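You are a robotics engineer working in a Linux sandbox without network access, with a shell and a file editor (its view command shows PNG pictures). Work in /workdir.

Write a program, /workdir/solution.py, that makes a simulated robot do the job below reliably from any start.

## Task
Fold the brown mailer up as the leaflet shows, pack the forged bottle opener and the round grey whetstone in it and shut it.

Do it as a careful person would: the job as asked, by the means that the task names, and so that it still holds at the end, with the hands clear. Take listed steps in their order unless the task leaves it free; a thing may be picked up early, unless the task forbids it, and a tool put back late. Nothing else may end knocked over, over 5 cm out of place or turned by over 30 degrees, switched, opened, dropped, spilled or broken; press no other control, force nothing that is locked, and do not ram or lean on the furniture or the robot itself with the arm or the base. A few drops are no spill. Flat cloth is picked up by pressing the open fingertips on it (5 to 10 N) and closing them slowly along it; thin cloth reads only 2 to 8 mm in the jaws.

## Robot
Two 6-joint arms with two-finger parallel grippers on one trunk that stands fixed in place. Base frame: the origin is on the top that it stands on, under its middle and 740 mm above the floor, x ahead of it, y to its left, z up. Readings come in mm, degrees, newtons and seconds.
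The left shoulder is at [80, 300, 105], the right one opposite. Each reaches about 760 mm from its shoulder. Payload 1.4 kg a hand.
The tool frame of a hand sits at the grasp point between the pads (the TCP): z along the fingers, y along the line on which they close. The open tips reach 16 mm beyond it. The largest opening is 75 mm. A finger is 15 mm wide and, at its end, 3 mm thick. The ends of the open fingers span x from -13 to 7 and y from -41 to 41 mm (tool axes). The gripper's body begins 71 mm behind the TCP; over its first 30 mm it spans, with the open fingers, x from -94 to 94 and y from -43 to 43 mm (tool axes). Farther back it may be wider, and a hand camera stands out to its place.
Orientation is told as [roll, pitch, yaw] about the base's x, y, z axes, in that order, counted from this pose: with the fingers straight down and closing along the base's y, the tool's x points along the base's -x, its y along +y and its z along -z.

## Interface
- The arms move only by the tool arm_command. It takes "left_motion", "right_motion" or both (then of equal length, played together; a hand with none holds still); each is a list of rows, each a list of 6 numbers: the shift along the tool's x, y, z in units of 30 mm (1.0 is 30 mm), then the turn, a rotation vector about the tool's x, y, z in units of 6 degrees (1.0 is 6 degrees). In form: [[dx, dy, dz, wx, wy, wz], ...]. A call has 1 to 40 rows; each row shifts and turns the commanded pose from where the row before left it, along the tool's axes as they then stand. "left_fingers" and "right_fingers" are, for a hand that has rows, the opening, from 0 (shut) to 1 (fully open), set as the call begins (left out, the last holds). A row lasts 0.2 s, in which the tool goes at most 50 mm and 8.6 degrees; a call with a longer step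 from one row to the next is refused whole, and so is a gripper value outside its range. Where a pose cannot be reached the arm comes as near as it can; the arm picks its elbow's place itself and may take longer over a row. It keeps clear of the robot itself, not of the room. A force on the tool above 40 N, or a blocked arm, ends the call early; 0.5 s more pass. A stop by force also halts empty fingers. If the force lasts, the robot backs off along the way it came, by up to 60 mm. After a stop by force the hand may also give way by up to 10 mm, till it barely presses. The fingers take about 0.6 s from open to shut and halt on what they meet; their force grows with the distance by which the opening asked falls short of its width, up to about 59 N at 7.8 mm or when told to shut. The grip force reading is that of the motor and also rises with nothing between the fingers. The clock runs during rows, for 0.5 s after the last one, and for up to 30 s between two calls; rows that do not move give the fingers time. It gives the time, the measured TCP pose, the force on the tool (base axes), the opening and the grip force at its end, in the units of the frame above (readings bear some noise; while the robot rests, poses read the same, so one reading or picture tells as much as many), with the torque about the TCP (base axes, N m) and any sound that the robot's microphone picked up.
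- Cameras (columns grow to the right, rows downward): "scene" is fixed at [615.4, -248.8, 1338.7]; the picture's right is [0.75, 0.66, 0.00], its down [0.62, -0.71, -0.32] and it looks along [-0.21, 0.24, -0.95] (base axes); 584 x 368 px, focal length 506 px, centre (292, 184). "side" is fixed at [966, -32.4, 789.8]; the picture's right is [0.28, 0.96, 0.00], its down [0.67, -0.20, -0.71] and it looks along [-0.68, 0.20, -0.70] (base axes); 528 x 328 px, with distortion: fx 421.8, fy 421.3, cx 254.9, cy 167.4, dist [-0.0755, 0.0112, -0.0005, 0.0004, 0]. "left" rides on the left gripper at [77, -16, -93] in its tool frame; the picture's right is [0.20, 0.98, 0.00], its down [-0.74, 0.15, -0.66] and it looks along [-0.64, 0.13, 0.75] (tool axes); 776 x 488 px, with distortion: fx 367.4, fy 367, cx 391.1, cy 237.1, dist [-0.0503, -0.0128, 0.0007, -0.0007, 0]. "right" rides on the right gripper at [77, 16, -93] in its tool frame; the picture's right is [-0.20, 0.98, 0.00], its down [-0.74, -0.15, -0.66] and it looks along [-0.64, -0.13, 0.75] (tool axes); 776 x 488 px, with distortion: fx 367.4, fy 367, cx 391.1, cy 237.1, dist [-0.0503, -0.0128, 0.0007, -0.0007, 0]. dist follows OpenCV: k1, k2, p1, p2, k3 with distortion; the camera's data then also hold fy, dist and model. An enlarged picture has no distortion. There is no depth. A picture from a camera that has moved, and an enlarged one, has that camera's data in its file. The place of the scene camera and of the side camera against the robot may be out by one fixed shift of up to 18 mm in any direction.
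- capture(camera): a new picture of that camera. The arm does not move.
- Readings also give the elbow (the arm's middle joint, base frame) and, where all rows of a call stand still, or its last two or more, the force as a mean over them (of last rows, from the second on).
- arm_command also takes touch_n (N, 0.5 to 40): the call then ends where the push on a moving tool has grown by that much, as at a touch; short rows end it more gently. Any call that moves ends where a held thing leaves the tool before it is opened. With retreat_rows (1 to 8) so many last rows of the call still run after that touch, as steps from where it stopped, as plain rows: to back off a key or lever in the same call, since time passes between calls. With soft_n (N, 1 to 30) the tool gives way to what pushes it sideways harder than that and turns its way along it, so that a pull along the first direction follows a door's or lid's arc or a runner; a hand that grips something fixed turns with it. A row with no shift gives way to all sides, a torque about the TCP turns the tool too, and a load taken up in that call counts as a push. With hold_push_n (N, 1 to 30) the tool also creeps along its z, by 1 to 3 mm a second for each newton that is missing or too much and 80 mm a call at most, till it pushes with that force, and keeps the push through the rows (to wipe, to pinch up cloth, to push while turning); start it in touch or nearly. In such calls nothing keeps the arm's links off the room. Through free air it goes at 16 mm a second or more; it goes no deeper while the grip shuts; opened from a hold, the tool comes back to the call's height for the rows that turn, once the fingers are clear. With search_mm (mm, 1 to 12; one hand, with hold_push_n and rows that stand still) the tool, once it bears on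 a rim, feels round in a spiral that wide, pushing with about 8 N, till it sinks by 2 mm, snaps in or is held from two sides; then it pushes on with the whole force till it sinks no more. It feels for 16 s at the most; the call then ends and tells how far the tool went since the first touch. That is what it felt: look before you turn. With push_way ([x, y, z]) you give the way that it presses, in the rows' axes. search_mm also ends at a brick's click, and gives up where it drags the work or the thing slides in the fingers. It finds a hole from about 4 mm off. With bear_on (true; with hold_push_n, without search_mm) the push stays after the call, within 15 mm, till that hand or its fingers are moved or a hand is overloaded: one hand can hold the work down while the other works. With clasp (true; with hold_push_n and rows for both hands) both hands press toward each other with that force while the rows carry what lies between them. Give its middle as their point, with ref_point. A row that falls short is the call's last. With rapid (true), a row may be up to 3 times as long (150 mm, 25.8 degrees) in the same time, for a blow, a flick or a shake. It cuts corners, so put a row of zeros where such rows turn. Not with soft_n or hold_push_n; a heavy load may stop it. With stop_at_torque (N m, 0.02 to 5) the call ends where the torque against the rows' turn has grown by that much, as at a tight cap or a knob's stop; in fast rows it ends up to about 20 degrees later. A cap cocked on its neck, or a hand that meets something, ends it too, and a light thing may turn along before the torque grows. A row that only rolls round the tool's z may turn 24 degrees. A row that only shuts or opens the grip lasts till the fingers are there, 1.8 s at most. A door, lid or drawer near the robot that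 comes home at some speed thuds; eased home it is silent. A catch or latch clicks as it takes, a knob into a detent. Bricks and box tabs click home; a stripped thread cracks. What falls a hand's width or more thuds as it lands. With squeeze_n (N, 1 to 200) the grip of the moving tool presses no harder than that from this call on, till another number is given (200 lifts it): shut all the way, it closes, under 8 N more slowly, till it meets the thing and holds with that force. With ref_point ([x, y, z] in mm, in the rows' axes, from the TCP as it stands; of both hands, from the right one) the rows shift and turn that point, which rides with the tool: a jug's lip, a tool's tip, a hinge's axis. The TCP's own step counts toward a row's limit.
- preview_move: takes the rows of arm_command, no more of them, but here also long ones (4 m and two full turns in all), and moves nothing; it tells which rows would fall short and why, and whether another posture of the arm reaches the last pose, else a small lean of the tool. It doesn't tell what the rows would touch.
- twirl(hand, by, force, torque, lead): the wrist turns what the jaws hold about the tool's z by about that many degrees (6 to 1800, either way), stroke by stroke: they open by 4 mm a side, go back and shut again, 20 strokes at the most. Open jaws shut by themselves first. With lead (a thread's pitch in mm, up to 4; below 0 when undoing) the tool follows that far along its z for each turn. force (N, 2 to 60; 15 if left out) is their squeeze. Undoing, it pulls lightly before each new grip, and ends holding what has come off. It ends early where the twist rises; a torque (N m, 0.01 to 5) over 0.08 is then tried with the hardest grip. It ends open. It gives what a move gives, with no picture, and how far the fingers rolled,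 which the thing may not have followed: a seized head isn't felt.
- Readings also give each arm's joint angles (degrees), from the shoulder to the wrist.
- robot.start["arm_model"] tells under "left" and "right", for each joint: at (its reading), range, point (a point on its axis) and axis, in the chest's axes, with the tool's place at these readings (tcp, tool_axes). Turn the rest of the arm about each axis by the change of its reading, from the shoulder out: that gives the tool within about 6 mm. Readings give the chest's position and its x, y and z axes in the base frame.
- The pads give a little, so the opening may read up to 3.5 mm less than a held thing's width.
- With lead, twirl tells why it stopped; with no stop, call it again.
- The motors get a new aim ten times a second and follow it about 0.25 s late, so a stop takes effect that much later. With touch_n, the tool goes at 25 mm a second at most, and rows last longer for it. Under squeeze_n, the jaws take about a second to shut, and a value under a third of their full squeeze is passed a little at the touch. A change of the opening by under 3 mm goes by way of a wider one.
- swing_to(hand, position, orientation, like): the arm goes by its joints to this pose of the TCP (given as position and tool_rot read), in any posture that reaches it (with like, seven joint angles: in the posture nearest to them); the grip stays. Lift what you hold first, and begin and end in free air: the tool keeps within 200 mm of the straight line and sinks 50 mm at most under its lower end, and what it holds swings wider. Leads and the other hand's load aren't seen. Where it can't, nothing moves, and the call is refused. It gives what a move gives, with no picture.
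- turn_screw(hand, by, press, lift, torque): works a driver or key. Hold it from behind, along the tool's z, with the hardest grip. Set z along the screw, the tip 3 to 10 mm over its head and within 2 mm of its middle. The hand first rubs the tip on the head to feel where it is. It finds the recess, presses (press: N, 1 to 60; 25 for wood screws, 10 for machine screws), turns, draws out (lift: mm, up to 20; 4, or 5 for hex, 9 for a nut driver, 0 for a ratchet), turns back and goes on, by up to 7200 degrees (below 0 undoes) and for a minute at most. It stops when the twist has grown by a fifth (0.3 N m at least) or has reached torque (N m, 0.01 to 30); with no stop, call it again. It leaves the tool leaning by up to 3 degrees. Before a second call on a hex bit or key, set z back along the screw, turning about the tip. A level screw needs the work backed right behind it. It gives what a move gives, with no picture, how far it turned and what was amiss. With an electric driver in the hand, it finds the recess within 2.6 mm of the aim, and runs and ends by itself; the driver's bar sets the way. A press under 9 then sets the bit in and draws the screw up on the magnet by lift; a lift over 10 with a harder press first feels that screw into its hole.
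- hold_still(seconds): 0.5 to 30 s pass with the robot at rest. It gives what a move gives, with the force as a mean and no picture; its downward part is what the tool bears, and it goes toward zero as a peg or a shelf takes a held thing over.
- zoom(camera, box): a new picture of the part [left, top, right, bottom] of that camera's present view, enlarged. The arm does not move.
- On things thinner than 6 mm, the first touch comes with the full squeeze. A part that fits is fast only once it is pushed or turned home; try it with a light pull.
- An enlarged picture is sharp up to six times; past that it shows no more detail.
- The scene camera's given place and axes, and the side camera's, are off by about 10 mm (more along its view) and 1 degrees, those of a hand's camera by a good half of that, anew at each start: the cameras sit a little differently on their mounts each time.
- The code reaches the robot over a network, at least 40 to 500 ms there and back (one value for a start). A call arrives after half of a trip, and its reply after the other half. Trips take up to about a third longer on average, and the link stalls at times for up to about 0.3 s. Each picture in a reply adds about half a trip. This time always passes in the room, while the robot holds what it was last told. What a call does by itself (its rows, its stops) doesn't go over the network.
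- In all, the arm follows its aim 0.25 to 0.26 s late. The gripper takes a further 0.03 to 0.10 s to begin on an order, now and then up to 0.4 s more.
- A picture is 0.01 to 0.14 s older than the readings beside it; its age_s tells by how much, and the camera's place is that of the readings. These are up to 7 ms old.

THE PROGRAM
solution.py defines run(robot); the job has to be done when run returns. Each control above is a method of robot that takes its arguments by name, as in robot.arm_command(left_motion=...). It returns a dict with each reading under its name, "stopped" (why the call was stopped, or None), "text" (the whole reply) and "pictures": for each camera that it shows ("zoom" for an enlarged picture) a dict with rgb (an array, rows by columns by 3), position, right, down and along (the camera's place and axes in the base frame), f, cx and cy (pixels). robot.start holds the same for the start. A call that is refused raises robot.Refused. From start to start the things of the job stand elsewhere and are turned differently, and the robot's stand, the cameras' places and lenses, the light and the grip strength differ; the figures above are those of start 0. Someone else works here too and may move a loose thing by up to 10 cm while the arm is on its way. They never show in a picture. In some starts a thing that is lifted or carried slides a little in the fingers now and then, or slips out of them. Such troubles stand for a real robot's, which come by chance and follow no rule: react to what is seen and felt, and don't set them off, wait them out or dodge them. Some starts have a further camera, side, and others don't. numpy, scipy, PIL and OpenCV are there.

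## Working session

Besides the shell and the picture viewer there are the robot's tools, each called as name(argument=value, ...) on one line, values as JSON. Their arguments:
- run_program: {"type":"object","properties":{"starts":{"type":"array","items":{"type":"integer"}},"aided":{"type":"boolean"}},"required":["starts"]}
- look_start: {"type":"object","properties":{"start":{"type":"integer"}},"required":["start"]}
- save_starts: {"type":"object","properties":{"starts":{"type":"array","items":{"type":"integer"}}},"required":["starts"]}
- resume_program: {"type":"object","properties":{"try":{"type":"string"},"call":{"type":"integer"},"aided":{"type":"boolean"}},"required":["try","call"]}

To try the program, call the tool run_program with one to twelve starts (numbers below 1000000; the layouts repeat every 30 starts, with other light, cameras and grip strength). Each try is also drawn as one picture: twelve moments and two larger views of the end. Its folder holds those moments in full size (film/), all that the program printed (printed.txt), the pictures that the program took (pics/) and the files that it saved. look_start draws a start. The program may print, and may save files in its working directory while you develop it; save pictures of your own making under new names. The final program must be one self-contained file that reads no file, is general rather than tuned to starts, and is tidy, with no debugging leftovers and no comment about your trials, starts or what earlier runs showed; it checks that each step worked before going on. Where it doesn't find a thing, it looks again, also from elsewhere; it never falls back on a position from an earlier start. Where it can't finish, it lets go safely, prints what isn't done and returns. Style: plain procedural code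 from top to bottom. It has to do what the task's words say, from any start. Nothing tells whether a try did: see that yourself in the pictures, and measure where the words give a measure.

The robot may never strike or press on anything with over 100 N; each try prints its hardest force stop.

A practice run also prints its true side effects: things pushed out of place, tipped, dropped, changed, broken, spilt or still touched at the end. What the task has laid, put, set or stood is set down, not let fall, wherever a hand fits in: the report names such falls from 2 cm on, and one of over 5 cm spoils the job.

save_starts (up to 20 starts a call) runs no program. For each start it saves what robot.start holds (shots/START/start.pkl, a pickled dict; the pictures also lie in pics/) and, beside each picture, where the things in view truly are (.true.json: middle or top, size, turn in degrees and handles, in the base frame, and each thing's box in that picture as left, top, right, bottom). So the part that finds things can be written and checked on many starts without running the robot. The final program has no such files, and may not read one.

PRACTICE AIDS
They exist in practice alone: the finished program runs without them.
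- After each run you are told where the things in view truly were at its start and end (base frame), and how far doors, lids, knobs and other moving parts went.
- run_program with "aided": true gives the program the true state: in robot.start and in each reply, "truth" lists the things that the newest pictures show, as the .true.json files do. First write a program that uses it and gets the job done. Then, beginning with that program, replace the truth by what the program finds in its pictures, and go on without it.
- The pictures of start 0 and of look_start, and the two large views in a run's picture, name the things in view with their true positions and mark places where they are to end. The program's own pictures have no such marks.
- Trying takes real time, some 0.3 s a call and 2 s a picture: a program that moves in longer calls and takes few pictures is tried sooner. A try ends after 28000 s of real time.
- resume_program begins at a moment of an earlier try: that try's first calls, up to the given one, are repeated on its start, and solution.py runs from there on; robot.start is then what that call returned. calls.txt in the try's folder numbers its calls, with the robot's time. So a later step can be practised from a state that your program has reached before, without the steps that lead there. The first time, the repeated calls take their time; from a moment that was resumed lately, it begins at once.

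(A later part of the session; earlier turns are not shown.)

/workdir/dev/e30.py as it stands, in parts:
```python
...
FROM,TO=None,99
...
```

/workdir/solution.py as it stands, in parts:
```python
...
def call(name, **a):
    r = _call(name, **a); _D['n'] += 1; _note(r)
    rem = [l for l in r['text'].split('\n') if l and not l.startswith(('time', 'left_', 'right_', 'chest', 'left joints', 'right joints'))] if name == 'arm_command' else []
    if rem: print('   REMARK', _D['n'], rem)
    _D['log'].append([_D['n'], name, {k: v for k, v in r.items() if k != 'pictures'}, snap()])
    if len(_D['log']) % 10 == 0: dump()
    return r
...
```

run_program(starts=[2,14,16,18,21,24,27,28], aided=true)

```text
start 2: the program ran to its end; ended at 887 s after 427 calls; force stops 0; side effects: none; picture: runs/061_start2/film.png
truly, at the start (base frame, mm): brown mailer middle [375.0, 115.0, 2.0], turned 79.0 degrees; forged bottle opener middle [114.0, -110.0, 9.0], turned 117.0 degrees; brown mailer inside top [371.0, 116.0, 3.0], turned 79.0 degrees; round grey whetstone middle [602.0, 342.0, 9.0], turned -89.0 degrees; brown mailer right inner wall middle [412.0, 305.0, 2.0], turned to 0.0 degrees (shut 90.0, open 0.0); brown mailer right wall top middle [406.0, 273.0, 2.0], turned to 0.0 degrees (shut 90.0, open 0.0); brown mailer right outer wall middle [399.0, 241.0, 2.0], turned to -0.0 degrees (shut 90.0, open 0.0); brown mailer right back ear middle [318.0, 247.0, 2.0], turned to 0.0 degrees (shut 90.0, open 0.0); brown mailer right front ear middle [477.0, 216.0, 2.0], turned to -0.0 degrees (shut 90.0, open 0.0); brown mailer right lid wing middle [236.0, 253.0, 2.0], turned to 0.0 degrees (shut 90.0, open 0.0); brown mailer back wall middle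 [294.0, 131.0, 2.0], turned to -0.0 degrees (shut 90.0, open 0.0); brown mailer front wall middle [455.0, 100.0, 2.0], turned to -0.0 degrees (shut 90.0, open 0.0); brown mailer left inner wall middle [338.0, -74.0, 2.0], turned to 0.0 degrees (shut 90.0, open 0.0); brown mailer lid middle [215.0, 146.0, 2.0], turned to -0.0 degrees (shut 90.0, open 0.0); leaflet middle [359.0, 562.0, 133.0], turned 32.0 degrees; brown mailer left wall top middle [344.0, -42.0, 2.0], turned to 0.0 degrees (shut 90.0, open 0.0)
truly, at the end (base frame, mm): brown mailer middle [228.0, 4.0, 2.0], turned -97.0 degrees; forged bottle opener middle [221.0, 21.0, 12.0], turned 68.0 degrees; brown mailer inside top [232.0, 3.0, 3.0], turned -97.0 degrees; round grey whetstone middle [229.0, -31.0, 21.0], turned -103.0 degrees; brown mailer right wall top middle [217.0, -91.0, 61.0], turned to 89.8 degrees (shut 90.0, open 0.0); brown mailer right lid wing middle [219.0, -81.0, 37.0], turned to 94.3 degrees (shut 90.0, open 0.0); brown mailer right outer wall middle [217.0, -94.0, 31.0], turned to 89.5 degrees (shut 90.0, open 0.0); brown mailer right inner wall middle [217.0, -87.0, 32.0], turned to 89.5 degrees (shut 90.0, open 0.0); brown mailer left wall top middle [239.0, 98.0, 60.0], turned to 93.4 degrees (shut 90.0, open 0.0); brown mailer right front ear middle [187.0, -87.0, 30.0], turned to 89.4 degrees (shut 90.0, open 0.0); brown mailer right back ear middle [246.0, -94.0, 29.0], turned to 89.5 degrees (shut 90.0, open 0.0); brown mailer left outer wall middle [239.0, 102.0, 31.0], turned to 89.5 degrees (shut 90.0, open 0.0); brown mailer left front ear middle [209.0, 102.0, 30.0], turned to 89.4 degrees (shut 90.0, open 0.0); brown mailer left lid wing middle [239.0, 90.0,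 37.0], turned to 91.4 degrees (shut 90.0, open 0.0); brown mailer left inner wall middle [238.0, 95.0, 31.0], turned to 85.9 degrees (shut 90.0, open 0.0); brown mailer lid middle [228.0, 4.0, 58.0], turned to 91.3 degrees (shut 90.0, open 0.0)
truly, parts that move: brown mailer right inner wall turns from 90 (shut) to 0 (open) degrees: 0 at the start, 0 to 112.6 on the way, 89.5 at the end; brown mailer right wall top turns from 90 (shut) to 0 (open) degrees: 0 at the start, 0 to 99.1 on the way, 89.8 at the end; brown mailer right outer wall turns from 90 (shut) to 0 (open) degrees: -0 at the start, -2.5 to 90.4 on the way, 89.5 at the end; brown mailer right back ear turns from 90 (shut) to 0 (open) degrees: 0 at the start, -1.3 to 150.7 on the way, 89.5 at the end; brown mailer right front ear turns from 90 (shut) to 0 (open) degrees: -0 at the start, -2.8 to 140.7 on the way, 89.4 at the end; brown mailer right lid wing turns from 90 (shut) to 0 (open) degrees: 0 at the start, 0 to 159.3 on the way, 94.3 at the end; brown mailer back wall turns from 90 (shut) to 0 (open) degrees: -0 at the start, -0.1 to 138.3 on the way, 91.3 at the end; brown mailer front wall turns from 90 (shut) to 0 (open) degrees: -0 at the start, -2.1 to 135.9 on the way, 88.6 at the end

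start 14: the program ran to its end; ended at 362 s after 225 calls; force stops 0; side effects: post box front is still touched; post box right side is still touched; picture: runs/061_start14/film.png
truly, at the start (base frame, mm): brown mailer middle [406.0, 73.0, 2.0], turned 26.0 degrees; forged bottle opener middle [61.0, -53.0, 9.0], turned 45.0 degrees; brown mailer inside top [404.0, 76.0, 3.0], turned 26.0 degrees; round grey whetstone middle [652.0, 276.0, 9.0], turned -3.0 degrees; brown mailer right lid wing middle [433.0, 267.0, 2.0], turned to 0.0 degrees (shut 90.0, open 0.0); brown mailer tuck flap middle [302.0, 288.0, 2.0], turned to -0.0 degrees (shut 90.0, open 0.0); brown mailer lid middle [335.0, 219.0, 2.0], turned to -0.0 degrees (shut 90.0, open 0.0); brown mailer right back ear middle [477.0, 197.0, 2.0], turned to 0.0 degrees (shut 90.0, open 0.0); brown mailer back wall middle [370.0, 147.0, 2.0], turned to -0.0 degrees (shut 90.0, open 0.0); brown mailer left lid wing middle [238.0, 172.0, 2.0], turned to 0.0 degrees (shut 90.0, open 0.0); brown mailer right outer wall middle [521.0, 128.0, 2.0], turned to -0.0 degrees (shut 90.0, open 0.0); brown mailer right wall top middle [551.0, 143.0, 2.0], turned to 0.0 degrees (shut 90.0, open 0.0); brown mailer right inner wall middle [580.0, 157.0, 2.0], turned to 0.0 degrees (shut 90.0, open 0.0); brown mailer left back ear middle [265.0, 94.0, 2.0], turned to 0.0 degrees (shut 90.0, open 0.0); brown mailer left front ear middle [335.0, -51.0, 2.0], turned to -0.0 degrees (shut 90.0, open 0.0); leaflet middle [396.0, 588.0, 133.0], turned 59.0 degrees
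truly, at the end (base frame, mm): brown mailer middle [235.0, 25.0, 2.0], turned -91.0 degrees; forged bottle opener middle [562.0, 395.0, 9.0], turned -130.0 degrees; brown mailer inside top [239.0, 25.0, 3.0], turned -91.0 degrees; round grey whetstone middle [652.0, 276.0, 9.0], turned -3.0 degrees; brown mailer right wall top middle [234.0, -95.0, 61.0], turned to 1.4 degrees (shut 90.0, open 0.0); brown mailer right inner wall middle [233.0, -105.0, 92.0], turned to 1.4 degrees (shut 90.0, open 0.0); brown mailer right outer wall middle [234.0, -84.0, 30.0], turned to 69.5 degrees (shut 90.0, open 0.0); brown mailer front wall middle [176.0, 26.0, 30.0], turned to 77.2 degrees (shut 90.0, open 0.0); brown mailer right front ear middle [197.0, -72.0, 35.0], turned to 83.3 degrees (shut 90.0, open 0.0); brown mailer left front ear middle [199.0, 123.0, 34.0], turned to 82.9 degrees (shut 90.0, open 0.0); brown mailer right back ear middle [273.0, -74.0, 36.0], turned to 81.9 degrees (shut 90.0, open 0.0); brown mailer left outer wall middle [236.0, 153.0, 5.0], turned to 7.2 degrees (shut 90.0, open 0.0); brown mailer left back ear middle [275.0, 124.0, 35.0], turned to 78.2 degrees (shut 90.0, open 0.0); brown mailer right lid wing middle [318.0, -84.0, 108.0], turned to 0.3 degrees (shut 90.0, open 0.0); brown mailer back wall middle [296.0, 24.0, 30.0], turned to 73.2 degrees (shut 90.0, open 0.0); brown mailer left wall top middle [237.0, 185.0, 9.0], turned to 1.1 degrees (shut 90.0, open 0.0)
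truly, parts that move: brown mailer right lid wing turns from 90 (shut) to 0 (open) degrees: 0 at the start, 0 to 0.4 on the way, 0.3 at the end; brown mailer tuck flap turns from 90 (shut) to 0 (open) degrees: -0 at the start, -0 to 0.4 on the way, 0.4 at the end; brown mailer lid turns from 90 (shut) to 0 (open) degrees: -0 at the start, -0.1 to 3.9 on the way, 0.2 at the end; brown mailer right back ear turns from 90 (shut) to 0 (open) degrees: 0 at the start, -1.8 to 139.5 on the way, 81.9 at the end; brown mailer back wall turns from 90 (shut) to 0 (open) degrees: -0 at the start, -0.1 to 138.7 on the way, 73.2 at the end; brown mailer left lid wing turns from 90 (shut) to 0 (open) degrees: 0 at the start, 0 to 0.6 on the way, 0.5 at the end; brown mailer right outer wall turns from 90 (shut) to 0 (open) degrees: -0 at the start, -2.8 to 69.5 on the way, 69.5 at the end; brown mailer right wall top turns from 90 (shut) to 0 (open) degrees: 0 at the start, 0 to 6.9 on the way, 1.4 at the end

start 16: the program ran to its end; ended at 296 s after 162 calls; force stops 1, the hardest at 40 N; side effects: post box front is still touched; picture: runs/061_start16/film.png
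truly, at the start (base frame, mm): brown mailer middle [193.0, 226.0, 2.0], turned 93.0 degrees; forged bottle opener middle [180.0, -188.0, 9.0], turned -104.0 degrees; brown mailer inside top [189.0, 226.0, 3.0], turned 93.0 degrees; round grey whetstone middle [81.0, 469.0, 9.0], turned 105.0 degrees; brown mailer front wall middle [275.0, 230.0, 2.0], turned to -0.0 degrees (shut 90.0, open 0.0); brown mailer right front ear middle [268.0, 348.0, 2.0], turned to -0.0 degrees (shut 90.0, open 0.0); brown mailer left front ear middle [280.0, 112.0, 2.0], turned to -0.0 degrees (shut 90.0, open 0.0); brown mailer right outer wall middle [187.0, 354.0, 2.0], turned to -0.0 degrees (shut 90.0, open 0.0); brown mailer right wall top middle [186.0, 387.0, 2.0], turned to 0.0 degrees (shut 90.0, open 0.0); brown mailer right inner wall middle [184.0, 419.0, 2.0], turned to 0.0 degrees (shut 90.0, open 0.0); brown mailer left outer wall middle [200.0, 98.0, 2.0], turned to -0.0 degrees (shut 90.0, open 0.0); brown mailer right back ear middle [107.0, 340.0, 2.0], turned to 0.0 degrees (shut 90.0, open 0.0); brown mailer back wall middle [111.0, 222.0, 2.0], turned to -0.0 degrees (shut 90.0, open 0.0); brown mailer left wall top middle [201.0, 65.0, 2.0], turned to 0.0 degrees (shut 90.0, open 0.0); brown mailer left inner wall middle [203.0, 33.0, 2.0], turned to 0.0 degrees (shut 90.0, open 0.0); brown mailer left back ear middle [119.0, 104.0, 2.0], turned to 0.0 degrees (shut 90.0, open 0.0)
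truly, at the end (base frame, mm): brown mailer middle [297.0, 3.0, 38.0], turned -93.0 degrees; forged bottle opener middle [214.0, 556.0, 9.0], turned 57.0 degrees; brown mailer inside top [295.0, 3.0, 34.0], turned -93.0 degrees; round grey whetstone middle [81.0, 469.0, 9.0], turned 105.0 degrees; brown mailer front wall middle [355.0, 0.0, 95.0], turned to -2.6 degrees (shut 90.0, open 0.0); brown mailer right front ear middle [348.0, -118.0, 94.0], turned to 0.3 degrees (shut 90.0, open 0.0); brown mailer lid middle [369.0, -1.0, 2.0], turned to 0.6 degrees (shut 90.0, open 0.0); brown mailer right lid wing middle [363.0, -109.0, 2.0], turned to 0.3 degrees (shut 90.0, open 0.0); brown mailer left inner wall middle [307.0, 196.0, 39.0], turned to 0.1 degrees (shut 90.0, open 0.0); brown mailer right outer wall middle [289.0, -125.0, 38.0], turned to -0.8 degrees (shut 90.0, open 0.0); brown mailer tuck flap middle [445.0, -5.0, 2.0], turned to 0.4 degrees (shut 90.0, open 0.0); brown mailer back wall middle [288.0, 4.0, 2.0], turned to 136.1 degrees (shut 90.0, open 0.0); brown mailer left wall top middle [305.0, 164.0, 39.0], turned to 0.4 degrees (shut 90.0, open 0.0); brown mailer right wall top middle [287.0, -157.0, 39.0], turned to 0.1 degrees (shut 90.0, open 0.0); brown mailer left front ear middle [361.0, 118.0, 94.0], turned to 0.2 degrees (shut 90.0, open 0.0); brown mailer left outer wall middle [304.0, 131.0, 38.0], turned to -0.7 degrees (shut 90.0, open 0.0)
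truly, parts that move: brown mailer front wall turns from 90 (shut) to 0 (open) degrees: -0 at the start, -2.6 to 90.7 on the way, -2.6 at the end; brown mailer right front ear turns from 90 (shut) to 0 (open) degrees: -0 at the start, -0 to 0.3 on the way, 0.3 at the end; brown mailer left front ear turns from 90 (shut) to 0 (open) degrees: -0 at the start, -0 to 0.3 on the way, 0.2 at the end; brown mailer right outer wall turns from 90 (shut) to 0 (open) degrees: -0 at the start, -0.8 to 0.8 on the way, -0.8 at the end; brown mailer right wall top turns from 90 (shut) to 0 (open) degrees: 0 at the start, 0 to 0.3 on the way, 0.1 at the end; brown mailer right inner wall turns from 90 (shut) to 0 (open) degrees: 0 at the start, 0 to 0 on the way, -0 at the end; brown mailer left outer wall turns from 90 (shut) to 0 (open) degrees: -0 at the start, -0.7 to 1.4 on the way, -0.7 at the end; brown mailer right back ear turns from 90 (shut) to 0 (open) degrees: 0 at the start, -0.2 to 0.3 on the way, -0.2 at the end

start 18: the program ran to its end; ended at 190 s after 117 calls; force stops 0; side effects: post box front is still touched; post box back is still touched; picture: runs/061_start18/film.png
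truly, at the start (base frame, mm): brown mailer middle [133.0, -148.0, 2.0], turned 7.0 degrees; forged bottle opener middle [215.0, -399.0, 9.0], turned -2.0 degrees; brown mailer inside top [132.0, -145.0, 3.0], turned 7.0 degrees; round grey whetstone middle [150.0, 164.0, 9.0], turned -168.0 degrees; brown mailer front wall middle [143.0, -230.0, 2.0], turned to -0.0 degrees (shut 90.0, open 0.0); brown mailer right lid wing middle [220.0, 26.0, 2.0], turned to 0.0 degrees (shut 90.0, open 0.0); brown mailer left front ear middle [25.0, -243.0, 2.0], turned to -0.0 degrees (shut 90.0, open 0.0); brown mailer right front ear middle [259.0, -214.0, 2.0], turned to -0.0 degrees (shut 90.0, open 0.0); brown mailer tuck flap middle [103.0, 89.0, 2.0], turned to -0.0 degrees (shut 90.0, open 0.0); brown mailer right back ear middle [240.0, -54.0, 2.0], turned to 0.0 degrees (shut 90.0, open 0.0); brown mailer lid middle [113.0, 13.0, 2.0], turned to -0.0 degrees (shut 90.0, open 0.0); brown mailer left outer wall middle [5.0, -164.0, 2.0], turned to -0.0 degrees (shut 90.0, open 0.0); brown mailer left wall top middle [-27.0, -168.0, 2.0], turned to 0.0 degrees (shut 90.0, open 0.0); brown mailer right outer wall middle [260.0, -133.0, 2.0], turned to -0.0 degrees (shut 90.0, open 0.0); brown mailer right inner wall middle [324.0, -125.0, 2.0], turned to -0.0 degrees (shut 90.0, open 0.0); brown mailer left inner wall middle [-59.0, -172.0, 2.0], turned to 0.0 degrees (shut 90.0, open 0.0)
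truly, at the end (base frame, mm): brown mailer middle [269.0, 6.0, 54.0], turned -93.0 degrees; forged bottle opener middle [215.0, -399.0, 9.0], turned -2.0 degrees; brown mailer inside top [270.0, 6.0, 50.0], turned -93.0 degrees; round grey whetstone middle [214.0, -543.0, 9.0], turned 3.0 degrees; brown mailer front wall middle [286.0, 5.0, 131.0], turned to 29.9 degrees (shut 90.0, open 0.0); brown mailer left back ear middle [301.0, 122.0, 2.0], turned to 0.2 degrees (shut 90.0, open 0.0); brown mailer back wall middle [297.0, 4.0, 1.0], turned to 91.9 degrees (shut 90.0, open 0.0); brown mailer left outer wall middle [276.0, 133.0, 54.0], turned to 1.4 degrees (shut 90.0, open 0.0); brown mailer left lid wing middle [383.0, 108.0, 2.0], turned to 0.4 degrees (shut 90.0, open 0.0); brown mailer right front ear middle [280.0, -113.0, 130.0], turned to 0.2 degrees (shut 90.0, open 0.0); brown mailer lid middle [377.0, 0.0, 2.0], turned to 0.4 degrees (shut 90.0, open 0.0); brown mailer left wall top middle [279.0, 166.0, 54.0], turned to 0.1 degrees (shut 90.0, open 0.0); brown mailer left front ear middle [292.0, 123.0, 130.0], turned to 0.1 degrees (shut 90.0, open 0.0); brown mailer left inner wall middle [281.0, 198.0, 54.0], turned to -0.0 degrees (shut 90.0, open 0.0); brown mailer right outer wall middle [263.0, -122.0, 54.0], turned to 0.6 degrees (shut 90.0, open 0.0); brown mailer right wall top middle [261.0, -155.0, 54.0], turned to 0.3 degrees (shut 90.0, open 0.0)
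truly, parts that move: brown mailer front wall turns from 90 (shut) to 0 (open) degrees: -0 at the start, -0 to 90.8 on the way, 29.9 at the end; brown mailer right lid wing turns from 90 (shut) to 0 (open) degrees: 0 at the start, 0 to 0.2 on the way, 0.2 at the end; brown mailer left front ear turns from 90 (shut) to 0 (open) degrees: -0 at the start, -0 to 0.1 on the way, 0.1 at the end; brown mailer right front ear turns from 90 (shut) to 0 (open) degrees: -0 at the start, -0 to 0.2 on the way, 0.2 at the end; brown mailer tuck flap turns from 90 (shut) to 0 (open) degrees: -0 at the start, -0 to 0.3 on the way, 0.3 at the end; brown mailer right back ear turns from 90 (shut) to 0 (open) degrees: 0 at the start, 0 to 0.3 on the way, 0.3 at the end; brown mailer lid turns from 90 (shut) to 0 (open) degrees: -0 at the start, -0.6 to 0.4 on the way, 0.4 at the end; brown mailer left outer wall turns from 90 (shut) to 0 (open) degrees: -0 at the start, -0 to 1.4 on the way, 1.4 at the end

start 21: the program ran to its end; ended at 857 s after 433 calls; force stops 0; side effects: post box lid is still touched; post box flap is still touched; picture: runs/061_start21/film.png
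truly, at the start (base frame, mm): brown mailer middle [210.0, -157.0, 2.0], turned 102.0 degrees; forged bottle opener middle [47.0, -572.0, 9.0], turned -84.0 degrees; brown mailer inside top [206.0, -158.0, 3.0], turned 102.0 degrees; round grey whetstone middle [169.0, 132.0, 9.0], turned -23.0 degrees; brown mailer left front ear middle [313.0, -256.0, 2.0], turned to -0.0 degrees (shut 90.0, open 0.0); brown mailer left wall top middle [242.0, -314.0, 2.0], turned to 0.0 degrees (shut 90.0, open 0.0); brown mailer left inner wall middle [249.0, -346.0, 2.0], turned to 0.0 degrees (shut 90.0, open 0.0); brown mailer left outer wall middle [236.0, -282.0, 2.0], turned to -0.0 degrees (shut 90.0, open 0.0); brown mailer front wall middle [290.0, -140.0, 2.0], turned to -0.0 degrees (shut 90.0, open 0.0); brown mailer left back ear middle [155.0, -289.0, 2.0], turned to 0.0 degrees (shut 90.0, open 0.0); brown mailer back wall middle [129.0, -174.0, 2.0], turned to -0.0 degrees (shut 90.0, open 0.0); brown mailer right front ear middle [265.0, -25.0, 2.0], turned to -0.0 degrees (shut 90.0, open 0.0); brown mailer left lid wing middle [72.0, -296.0, 2.0], turned to 0.0 degrees (shut 90.0, open 0.0); brown mailer right outer wall middle [184.0, -32.0, 2.0], turned to -0.0 degrees (shut 90.0, open 0.0); brown mailer right inner wall middle [170.0, 32.0, 2.0], turned to 0.0 degrees (shut 90.0, open 0.0); brown mailer lid middle [51.0, -190.0, 2.0], turned to -0.0 degrees (shut 90.0, open 0.0)
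truly, at the end (base frame, mm): brown mailer middle [180.0, -5.0, 2.0], turned -106.0 degrees; forged bottle opener middle [175.0, 22.0, 12.0], turned 59.0 degrees; brown mailer inside top [184.0, -7.0, 3.0], turned -106.0 degrees; round grey whetstone middle [177.0, -32.0, 20.0], turned -118.0 degrees; brown mailer tuck flap middle [112.0, 14.0, 51.0], turned to 42.3 degrees (shut 90.0, open 0.0); brown mailer front wall middle [128.0, 9.0, 31.0], turned to 87.0 degrees (shut 90.0, open 0.0); brown mailer lid middle [181.0, -5.0, 64.0], turned to 84.7 degrees (shut 90.0, open 0.0); brown mailer right front ear middle [124.0, -88.0, 31.0], turned to 89.4 degrees (shut 90.0, open 0.0); brown mailer right lid wing middle [155.0, -88.0, 43.0], turned to 91.9 degrees (shut 90.0, open 0.0); brown mailer right wall top middle [154.0, -97.0, 61.0], turned to 85.2 degrees (shut 90.0, open 0.0); brown mailer right inner wall middle [155.0, -93.0, 32.0], turned to 94.1 degrees (shut 90.0, open 0.0); brown mailer right outer wall middle [153.0, -100.0, 31.0], turned to 89.5 degrees (shut 90.0, open 0.0); brown mailer left lid wing middle [203.0, 78.0, 43.0], turned to 92.0 degrees (shut 90.0, open 0.0); brown mailer left front ear middle [177.0, 95.0, 31.0], turned to 89.4 degrees (shut 90.0, open 0.0); brown mailer back wall middle [230.0, -20.0, 31.0], turned to 91.3 degrees (shut 90.0, open 0.0); brown mailer left wall top middle [207.0, 86.0, 60.0], turned to 93.0 degrees (shut 90.0, open 0.0)
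truly, parts that move: brown mailer left front ear turns from 90 (shut) to 0 (open) degrees: -0 at the start, -1.7 to 142.6 on the way, 89.4 at the end; brown mailer left wall top turns from 90 (shut) to 0 (open) degrees: 0 at the start, 0 to 97.8 on the way, 93 at the end; brown mailer left inner wall turns from 90 (shut) to 0 (open) degrees: 0 at the start, 0 to 115.2 on the way, 86.3 at the end; brown mailer left outer wall turns from 90 (shut) to 0 (open) degrees: -0 at the start, -0.1 to 90.4 on the way, 89.5 at the end; brown mailer front wall turns from 90 (shut) to 0 (open) degrees: -0 at the start, -2.6 to 135.2 on the way, 87 at the end; brown mailer left back ear turns from 90 (shut) to 0 (open) degrees: 0 at the start, 0 to 139.9 on the way, 89.5 at the end; brown mailer back wall turns from 90 (shut) to 0 (open) degrees: -0 at the start, -0.1 to 138.4 on the way, 91.3 at the end; brown mailer right front ear turns from 90 (shut) to 0 (open) degrees: -0 at the start, -1.7 to 140.9 on the way, 89.4 at the end

start 24: the program ran to its end; ended at 835 s after 440 calls; force stops 2, the hardest at 40 N; side effects: post box on the floor; picture: runs/061_start24/film.png
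truly, at the start (base frame, mm): brown mailer middle [369.0, 148.0, 2.0], turned 116.0 degrees; forged bottle opener middle [166.0, -114.0, 9.0], turned 142.0 degrees; brown mailer inside top [365.0, 146.0, 3.0], turned 116.0 degrees; round grey whetstone middle [588.0, 267.0, 9.0], turned -44.0 degrees; brown mailer right front ear middle [391.0, 289.0, 2.0], turned to -0.0 degrees (shut 90.0, open 0.0); brown mailer right outer wall middle [314.0, 263.0, 2.0], turned to -0.0 degrees (shut 90.0, open 0.0); brown mailer right wall top middle [299.0, 293.0, 2.0], turned to 0.0 degrees (shut 90.0, open 0.0); brown mailer right inner wall middle [285.0, 322.0, 2.0], turned to 0.0 degrees (shut 90.0, open 0.0); brown mailer front wall middle [443.0, 183.0, 2.0], turned to -0.0 degrees (shut 90.0, open 0.0); brown mailer right back ear middle [245.0, 219.0, 2.0], turned to 0.0 degrees (shut 90.0, open 0.0); brown mailer back wall middle [295.0, 112.0, 2.0], turned to -0.0 degrees (shut 90.0, open 0.0); brown mailer left front ear middle [493.0, 77.0, 2.0], turned to -0.0 degrees (shut 90.0, open 0.0); brown mailer right lid wing middle [175.0, 175.0, 2.0], turned to 0.0 degrees (shut 90.0, open 0.0); brown mailer left outer wall middle [425.0, 33.0, 2.0], turned to -0.0 degrees (shut 90.0, open 0.0); brown mailer lid middle [223.0, 78.0, 2.0], turned to -0.0 degrees (shut 90.0, open 0.0); brown mailer left inner wall middle [453.0, -26.0, 2.0], turned to -0.0 degrees (shut 90.0, open 0.0)
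truly, at the end (base frame, mm): brown mailer middle [269.0, -582.0, -686.0], turned 108.0 degrees; forged bottle opener middle [210.0, 37.0, 9.0], turned 68.0 degrees; brown mailer inside top [267.0, -583.0, -690.0], turned 108.0 degrees; round grey whetstone middle [240.0, -28.0, 9.0], turned -30.0 degrees
truly, parts that move: brown mailer right front ear turns from 90 (shut) to 0 (open) degrees: -0 at the start, -4.3 to 138.6 on the way, 89.5 at the end; brown mailer right outer wall turns from 90 (shut) to 0 (open) degrees: -0 at the start, -2.7 to 90.8 on the way, 89.5 at the end; brown mailer right wall top turns from 90 (shut) to 0 (open) degrees: 0 at the start, 0 to 90.1 on the way, 84.5 at the end; brown mailer right inner wall turns from 90 (shut) to 0 (open) degrees: 0 at the start, -0.1 to 116.8 on the way, 94.8 at the end; brown mailer front wall turns from 90 (shut) to 0 (open) degrees: -0 at the start, -1.9 to 136.8 on the way, 91.3 at the end; brown mailer right back ear turns from 90 (shut) to 0 (open) degrees: 0 at the start, -1.2 to 146.8 on the way, 89.4 at the end; brown mailer back wall turns from 90 (shut) to 0 (open) degrees: -0 at the start, -0.1 to 138.3 on the way, 89.9 at the end; brown mailer left front ear turns from 90 (shut) to 0 (open) degrees: -0 at the start, -4.3 to 136.9 on the way, 89.5 at the end

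start 27: the program ran to its end; ended at 809 s after 436 calls; force stops 0; side effects: none; picture: runs/061_start27/film.png
truly, at the start (base frame, mm): brown mailer middle [214.0, 145.0, 2.0], turned 97.0 degrees; forged bottle opener middle [207.0, -113.0, 9.0], turned 154.0 degrees; brown mailer inside top [210.0, 145.0, 3.0], turned 97.0 degrees; round grey whetstone middle [52.0, 494.0, 9.0], turned 24.0 degrees; brown mailer right front ear middle [279.0, 272.0, 2.0], turned to -0.0 degrees (shut 90.0, open 0.0); brown mailer front wall middle [295.0, 156.0, 2.0], turned to -0.0 degrees (shut 90.0, open 0.0); brown mailer right outer wall middle [198.0, 272.0, 2.0], turned to -0.0 degrees (shut 90.0, open 0.0); brown mailer right wall top middle [193.0, 305.0, 2.0], turned to 0.0 degrees (shut 90.0, open 0.0); brown mailer right inner wall middle [189.0, 337.0, 2.0], turned to 0.0 degrees (shut 90.0, open 0.0); brown mailer left front ear middle [309.0, 39.0, 2.0], turned to -0.0 degrees (shut 90.0, open 0.0); brown mailer right back ear middle [119.0, 252.0, 2.0], turned to 0.0 degrees (shut 90.0, open 0.0); brown mailer left inner wall middle [238.0, -46.0, 2.0], turned to 0.0 degrees (shut 90.0, open 0.0); brown mailer back wall middle [132.0, 135.0, 2.0], turned to -0.0 degrees (shut 90.0, open 0.0); brown mailer left outer wall middle [230.0, 18.0, 2.0], turned to -0.0 degrees (shut 90.0, open 0.0); brown mailer left wall top middle [234.0, -14.0, 2.0], turned to 0.0 degrees (shut 90.0, open 0.0); brown mailer right lid wing middle [38.0, 232.0, 2.0], turned to 0.0 degrees (shut 90.0, open 0.0)
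truly, at the end (base frame, mm): brown mailer middle [112.0, 8.0, 2.0], turned -107.0 degrees; round grey whetstone middle [110.0, -25.0, 20.0], turned -34.0 degrees; brown mailer left lid wing middle [146.0, 88.0, 97.0], turned to 91.1 degrees (shut 90.0, open 0.0); brown mailer right lid wing middle [96.0, -77.0, 97.0], turned to 92.2 degrees (shut 90.0, open 0.0); brown mailer left wall top middle [140.0, 99.0, 61.0], turned to 86.1 degrees (shut 90.0, open 0.0); brown mailer lid middle [140.0, 0.0, 106.0], turned to 24.8 degrees (shut 90.0, open 0.0); brown mailer right wall top middle [85.0, -83.0, 60.0], turned to 92.0 degrees (shut 90.0, open 0.0); brown mailer right back ear middle [113.0, -91.0, 29.0], turned to 89.5 degrees (shut 90.0, open 0.0); brown mailer left back ear middle [168.0, 91.0, 29.0], turned to 89.5 degrees (shut 90.0, open 0.0); brown mailer left outer wall middle [141.0, 103.0, 31.0], turned to 89.5 degrees (shut 90.0, open 0.0); brown mailer left inner wall middle [139.0, 96.0, 32.0], turned to 93.2 degrees (shut 90.0, open 0.0); brown mailer left front ear middle [111.0, 108.0, 30.0], turned to 89.4 degrees (shut 90.0, open 0.0); brown mailer tuck flap middle [96.0, 13.0, 163.0], turned to 38.2 degrees (shut 90.0, open 0.0); brown mailer right outer wall middle [84.0, -86.0, 31.0], turned to 89.5 degrees (shut 90.0, open 0.0); brown mailer right inner wall middle [86.0, -79.0, 31.0], turned to 87.3 degrees (shut 90.0, open 0.0); brown mailer back wall middle [162.0, -7.0, 31.0], turned to 91.3 degrees (shut 90.0, open 0.0)
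truly, parts that move: brown mailer right front ear turns from 90 (shut) to 0 (open) degrees: -0 at the start, -0 to 141.8 on the way, 89.4 at the end; brown mailer front wall turns from 90 (shut) to 0 (open) degrees: -0 at the start, -4.6 to 132.7 on the way, 86.8 at the end; brown mailer right outer wall turns from 90 (shut) to 0 (open) degrees: -0 at the start, -2.6 to 90.4 on the way, 89.5 at the end; brown mailer right wall top turns from 90 (shut) to 0 (open) degrees: 0 at the start, -0.1 to 99.4 on the way, 92 at the end; brown mailer right inner wall turns from 90 (shut) to 0 (open) degrees: 0 at the start, 0 to 119.3 on the way, 87.3 at the end; brown mailer left front ear turns from 90 (shut) to 0 (open) degrees: -0 at the start, -0.1 to 138.8 on the way, 89.4 at the end; brown mailer right back ear turns from 90 (shut) to 0 (open) degrees: 0 at the start, -1.6 to 139.4 on the way, 89.5 at the end; brown mailer left inner wall turns from 90 (shut) to 0 (open) degrees: 0 at the start, 0 to 117.3 on the way, 93.2 at the end

start 28: the program ran to its end; ended at 902 s after 413 calls; force stops 0; side effects: none; picture: runs/061_start28/film.png
truly, at the start (base frame, mm): brown mailer middle [217.0, -16.0, 2.0], turned 111.0 degrees; forged bottle opener middle [267.0, -305.0, 9.0], turned 65.0 degrees; brown mailer inside top [214.0, -17.0, 3.0], turned 111.0 degrees; round grey whetstone middle [241.0, 286.0, 9.0], turned -154.0 degrees; brown mailer left inner wall middle [288.0, -195.0, 2.0], turned to 0.0 degrees (shut 90.0, open 0.0); brown mailer left wall top middle [276.0, -165.0, 2.0], turned to 0.0 degrees (shut 90.0, open 0.0); brown mailer left outer wall middle [264.0, -135.0, 2.0], turned to -0.0 degrees (shut 90.0, open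 0.0); brown mailer left front ear middle [336.0, -96.0, 2.0], turned to -0.0 degrees (shut 90.0, open 0.0); brown mailer right front ear middle [249.0, 123.0, 2.0], turned to -0.0 degrees (shut 90.0, open 0.0); brown mailer left back ear middle [186.0, -155.0, 2.0], turned to 0.0 degrees (shut 90.0, open 0.0); brown mailer right inner wall middle [147.0, 164.0, 2.0], turned to 0.0 degrees (shut 90.0, open 0.0); brown mailer right wall top middle [159.0, 134.0, 2.0], turned to 0.0 degrees (shut 90.0, open 0.0); brown mailer right outer wall middle [171.0, 103.0, 2.0], turned to -0.0 degrees (shut 90.0, open 0.0); brown mailer front wall middle [294.0, 14.0, 2.0], turned to -0.0 degrees (shut 90.0, open 0.0); brown mailer left lid wing middle [106.0, -176.0, 2.0], turned to 0.0 degrees (shut 90.0, open 0.0); brown mailer back wall middle [141.0, -46.0, 2.0], turned to -0.0 degrees (shut 90.0, open 0.0)
truly, at the end (base frame, mm): brown mailer middle [212.0, 1.0, 2.0], turned -94.0 degrees; forged bottle opener middle [198.0, 28.0, 12.0], turned 70.0 degrees; brown mailer inside top [216.0, 1.0, 3.0], turned -94.0 degrees; round grey whetstone middle [215.0, -30.0, 12.0], turned -104.0 degrees; brown mailer right wall top middle [205.0, -94.0, 60.0], turned to 92.1 degrees (shut 90.0, open 0.0); brown mailer right lid wing middle [205.0, -84.0, 39.0], turned to 92.6 degrees (shut 90.0, open 0.0); brown mailer right outer wall middle [204.0, -97.0, 31.0], turned to 89.5 degrees (shut 90.0, open 0.0); brown mailer right inner wall middle [205.0, -90.0, 31.0], turned to 87.2 degrees (shut 90.0, open 0.0); brown mailer right front ear middle [175.0, -91.0, 30.0], turned to 89.4 degrees (shut 90.0, open 0.0); brown mailer left wall top middle [219.0, 96.0, 60.0], turned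 to 92.1 degrees (shut 90.0, open 0.0); brown mailer left outer wall middle [220.0, 99.0, 31.0], turned to 89.5 degrees (shut 90.0, open 0.0); brown mailer lid middle [212.0, 1.0, 61.0], turned to 88.2 degrees (shut 90.0, open 0.0); brown mailer left lid wing middle [218.0, 87.0, 39.0], turned to 93.1 degrees (shut 90.0, open 0.0); brown mailer left front ear middle [190.0, 98.0, 30.0], turned to 89.4 degrees (shut 90.0, open 0.0); brown mailer left inner wall middle [219.0, 92.0, 31.0], turned to 87.2 degrees (shut 90.0, open 0.0); brown mailer left back ear middle [248.0, 94.0, 29.0], turned to 89.5 degrees (shut 90.0, open 0.0)
truly, parts that move: brown mailer left inner wall turns from 90 (shut) to 0 (open) degrees: 0 at the start, 0 to 119.6 on the way, 87.2 at the end; brown mailer left wall top turns from 90 (shut) to 0 (open) degrees: 0 at the start, 0 to 98.6 on the way, 92.1 at the end; brown mailer left outer wall turns from 90 (shut) to 0 (open) degrees: -0 at the start, -0.6 to 90.4 on the way, 89.5 at the end; brown mailer left front ear turns from 90 (shut) to 0 (open) degrees: -0 at the start, -1.9 to 144.9 on the way, 89.4 at the end; brown mailer right front ear turns from 90 (shut) to 0 (open) degrees: -0 at the start, -1.9 to 138.5 on the way, 89.4 at the end; brown mailer left back ear turns from 90 (shut) to 0 (open) degrees: 0 at the start, 0 to 138.8 on the way, 89.5 at the end; brown mailer right inner wall turns from 90 (shut) to 0 (open) degrees: 0 at the start, -0.1 to 119.1 on the way, 87.2 at the end; brown mailer right wall top turns from 90 (shut) to 0 (open) degrees: 0 at the start, 0 to 99.4 on the way, 92.1 at the end
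```

```bash
cd /workdir; cat > dev/ov.sh <<'E'
#!/bin/bash
# overview of a run
for d in /workdir/runs/$1*; do echo "== $(basename $d) $(grep -E "^MARK s[0-9]" $d/log.txt | awk '{printf "%s:%s ",$2,$3}')"; grep -E "REMARK|FAILED|Stuck:|Slipped:|Error|RETRY|not done" $d/log.txt | sed -E 's/np.float64//; s/ \| box.*//; s/ hand out of reach, approached as far as the arm can//; s/<run_path>.//; s/look ([lr])[a-z]+ ([0-9]+) FAILED/\1\2F/' | cut -c1-130 | tr '\n' ';' | sed 's/  */ /g' | cut -c1-700; echo; done
E
chmod +x dev/ov.sh; dev/ov.sh 061
```

```text
== 061_start14 s1:83 s2:128 s3:182 s4:212 
 REMARK 223 ["left: row 11 (row 11: the arm would meet the robot's body; short by 13.0 mm and 3.0 degrees)"]; REMARK 225 ["left: row 1 (row 1: the arm would meet the robot's body; short by 20.0 mm and 8.0 degrees)"];Stuck: a move was stopped: out of reach;

== 061_start16 s1:49 s2:103 
 REMARK 151 ['stops so far: 1, the hardest at 40 N', 'stopped in row 2 (left hand): the force on the tool passed its limit at 40; REMARK 152 ['stops so far: 1, the hardest at 40 N']; REMARK 153 ['stops so far: 1, the hardest at 40 N']; REMARK 154 ['stops so far: 1, the hardest at 40 N']; REMARK 155 ['stops so far: 1, the hardest at 40 N']; REMARK 157 ['stops so far: 1, the hardest at 40 N']; REMARK 158 ['stops so far: 1, the hardest at 40 N']; REMARK 159 ['stops so far: 1, the hardest at 40 N']; REMARK 160 ['stops so far: 1, the hardest at 40 N']; REMARK 161 ['stops so far: 1, the hardest at 40 N']; REMARK 162 ['stops so far: 1, the hardest at 40 N'];Stuck: the right arm cannot reach its way

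== 061_start18 s1:28 s2:75 
Stuck: the left arm cannot reach its way;

== 061_start2 s1:28 s2:82 s3:145 s4:175 s5:255 s6:266 s7:304 s8:372 s9:392 s10:427 
 REMARK 210 ['heard: click, click']; REMARK 248 ['heard: click, click']; l404F; REMARK 412 ['stopped in row 2 (right hand): the held thing left the tool; the commanded pose is now the measured one'];

== 061_start21 s1:28 s2:82 s3:157 s4:187 s5:267 s6:278 s7:316 s8:384 s9:404 
 REMARK 222 ['heard: click, click']; REMARK 260 ['heard: click, click']; r403F; l416F; REMARK 433 ["right: row 1 (row 1: the arm would meet the robot's body; short by 3.0 mm and 1.0 degrees)"];Stuck: a move was stopped: out of reach;

== 061_start24 s1:28 s2:82 s3:146 s4:176 s5:257 s6:268 s7:318 s8:386 s9:406 s10:440 
 REMARK 136 ['stops so far: 1, the hardest at 40 N', 'stopped in row 1 (left hand): the force on the tool passed its limit at 40; REMARK 137 ['stops so far: 1, the hardest at 40 N']; REMARK 138 ['stops so far: 1, the hardest at 40 N']; REMARK 140 ['stops so far: 1, the hardest at 40 N']; REMARK 141 ['stops so far: 1, the hardest at 40 N']; REMARK 143 ['stops so far: 1, the hardest at 40 N']; REMARK 145 ['stops so far: 1, the hardest at 40 N']; REMARK 146 ['stops so far: 1, the hardest at 40 N']; REMARK 147 ['stops so far: 1, the hardest at 40 N']; REMARK 149 ['stops so far: 1, the hardest at 40 N']; REMARK 150 ['stops so far: 1, the hardest at 40 N']; REMARK 152 ['stops so far: 1, the hardes

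== 061_start27 s1:28 s2:91 s3:154 s4:184 s5:265 s6:276 s7:314 s8:382 s9:402 s10:436 
 REMARK 220 ['heard: click, click']; REMARK 258 ['heard: click, click']; r401F; l404F; r405F; l414F; l434F; l436F;

== 061_start28 s1:14 s2:68 s3:131 s4:161 s5:241 s6:252 s7:290 s8:358 s9:378 s10:413 
 REMARK 196 ['heard: click, click']; REMARK 234 ['heard: click, click']; l390F; REMARK 399 ['stopped in row 1 (right hand): the held thing left the tool; the commanded pose is now the measured one'];
```

```bash
cd /workdir; sed -i "s/if l and not l.startswith(('time',/if l and not l.startswith(('stops so far', 'time',/" dev/dbg.py; rng(){ awk -v a=$2 -v b=$3 '{ if (match($0,/#[0-9]+/)) n=substr($0,RSTART+1,RLENGTH-1)+0; else if ($1=="look") n=$3+0; else if ($1=="REMARK") n=$2+0; if (n>=a && n<=b) print }' runs/$1/log.txt; }; cat > dev/rng.sh <<'E'
#!/bin/bash
# rng.sh RUNDIR FROM TO [WIDTH] [names of folds to drop]
awk -v a=$2 -v b=$3 '{ if (match($0,/#[0-9]+/)) n=substr($0,RSTART+1,RLENGTH-1)+0; else if ($1=="look") n=$3+0; else if ($1=="REMARK") n=$2+0; if (n>=a && n<=b) print }' /workdir/runs/$1/log.txt | grep -vE "^MARK|stops so far: [0-9], the hardest at [0-9]+ N'\]|^    [a-zA-Z ]|^Traceback" | sed -E "s/ chg \[[^]]*\]//; s/ dq \[[^]]*\]//; s/ ~[a-z]+[-+]?=[-0-9]+//g; s/ (${5:-zz})[-+]?=[-0-9]+//g; s/ [a-z]+[-+]?=-?[0-2]( |$)/ /g; s/ [a-z]+[-+]?=-?[0-2]( |$)/ /g; s/ t[0-9]+ / /; s/np.float..//g; s/ 2.0 0//; s/ +/ /g; s/\[ /[/g; s/ box / /; s/good //" | cut -c1-${4:-130}
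E
chmod +x dev/rng.sh; dev/rng.sh 061_start14 210 226; echo; dev/rng.sh 061_start16 147 163; echo;  dev/rng.sh 061_start18 110 120
```

```text
 look left 210 509 0.75 [237.7 3.4 -90.3] back=74(0) back ear-=79(1)
ear #210 L [-155 34 50] w0 off [0 -2 -1] | [236 -2 -91] be+=78 back=74 be-=78 fe-=83 front=68 fe+=80
DONE turn_ears_in #212 | [236 -2 -91] be+=78 be-=78 fe-=83 fe+=80
 look left 214 668 0.73 [237.2 3.3 -90. ] front=69(0)
holding #217 L [-38 -63 29] w2 off [0 -3 -3] | [233 -2 -91] be+=78 back=74 be-=78 fe-=83 front=77 fe+=80
 look right 220 668 0.78 [235. 31.6 -90. ] back=74(1)
shifted #220 R [247 9 82] w24 off [0 -1 -1] L [-40 -62 30] w2 off [-1 -4 -2] | [232 28 -91] back=73 be-=78 fe-=83 front=77 fe+=80
tipped #221 L [-57 -61 54] w2 off [-1 -1 0] | [234 37 -91] 43.0 23 back=73 be-=78 fe-=83 front=76 outer-=20 fe+=80
 REMARK 223 ["left hand out of reach, approached as far as the arm can: row 11 (row 11: the arm would meet the robot's body; short
lowered #223 R [156 -7 17] w24 off [3 -2 -2] L [-38 -63 28] w2 off [0 0 0] | [235 24 -90] 3.0 1 be+=78 back=73 outer+=40 top+=7 in
raised #224 R [126 -7 44] w24 off [2 -3 -1] | [235 25 -91] be+=82 back=73 outer+=70 be-=78 fe-=83 front=77 outer-=7 fe+=83
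 REMARK 225 ["left hand out of reach, approached as far as the arm can: row 1 (row 1: the arm would meet the robot's body; short b
s%d'%(i+1))
 ~~~~~~~~^^
 File "solution.py", line 1272, in close_sides
 ~~~~~~~~~~^^^^^^^^^^^^^^^^^^^^^^^^^
 File "solution.py", line 1229, in raise_side
 ~~~~^^^^^^^^^^^^^^^^^^^^^^^^^^^^^^^^^
 File "solution.py", line 479, in move
 ~~~~^^^^^^^^^^^^^^^^^^^^^^^^^^^^^^^^^^^^^^^^^^^^^^^^^^^^^^^^^^^^^^^^^^^^^^^^^^^^^^^^^^^^^^^^^^^^^^^^^^^^^^^^^^^
 File "solution.py", line 472, in play
<run_path>.Stuck: a move was stopped: out of reach


drawn #147 R [15 -72 37] w40 off [-1 0 0] | [233 3 -89] front=45
drawn #148 R [18 -43 55] w40 off [-7 -7 4] | [233 3 -89] front=79
 REMARK 151 ['stops so far: 1, the hardest at 40 N', 'stopped in row 2 (left hand): the force on the tool passed its limit at 40 N
gripped #152 R [24 -59 35] w2 off [-1 -1 1] | [233 3 -89] front=80
nearer #154 R [21 -80 35] w2 off [-4 10 2] | [206 5 -90] front=91
 look left 156 493 0.74 [210.5 3.3 -91.2] 
cranked #158 R [25 82 128] w2 off [0 -17 -2] L [-54 83 3] w0 off [-4 1 1] | [258 6 -90] 54.0 92 front=30 back=92
left #159 R [27 86 129] w2 off [2 -13 -2] | [262 5 -91] 54.0 93 front=29 back=93
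over #160 R [27 110 123] w2 off [2 -12 3] | [275 4 -92] 53.0 104 front=23 back=104
over #161 R [28 137 110] w2 off [3 -6 6] | [288 4 -92] 48.0 119 front=14 back=119
over #162 R [29 156 90] w2 off [4 -1 1] | [297 3 -93] 38.0 137 front=-3 back=136
print(' ',things_true(),state['things']); mark('s%d'%(i+1))
 ~~~~~~~~^^
 File "solution.py", line 1860, in raise_walls
 ~~~~~~~~~~^^
 File "solution.py", line 1100, in raise_back
 ~~~~^^^^^^^^^^^^^^^^^^^^^^^^^^^^^^^^^^^^^^^^^^^^^^^
 File "solution.py", line 479, in move
 File "solution.py", line 411, in trace
<run_path>.Stuck: the right arm cannot reach its way


gripped #111 R [22 -58 36] w2 off [-3 0 3] | [244 8 -92] front=80
nearer #113 R [22 -81 37] w2 off [-3 9 4] | [215 9 -93] front=90
 look left 115 656 0.77 [212.9 10.9 -95.3] 
cranked #117 R [23 81 131] w2 off [-2 -17 1] L [-54 84 0] w0 off [-4 2 -2] | [269 6 -93] 54.0 92 front=30 back=92
^^^^^^^^^^^^^^^^^^^^^^^^^^^^^^^^^^^^^^^^^^^^^^^^^^^^^^^^^^^^^^^^^^^^^^^^^^^^^^^^^^^^^^^^^^^^^^^^^^^^^^^^^^^^^^
 File "solution.py", line 1026, in withdraw
 ~~~~^^^^^^^^^^^^^^^^^^^^^^^^^^^^^^^^^^^^^^^^^^^^^^^^^^^^^^^^^^^^^^^^^^^^^^^^^^^^^^^^^^^^
 File "solution.py", line 479, in move
 File "solution.py", line 411, in trace
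<run_path>.Stuck: the left arm cannot reach its way
```

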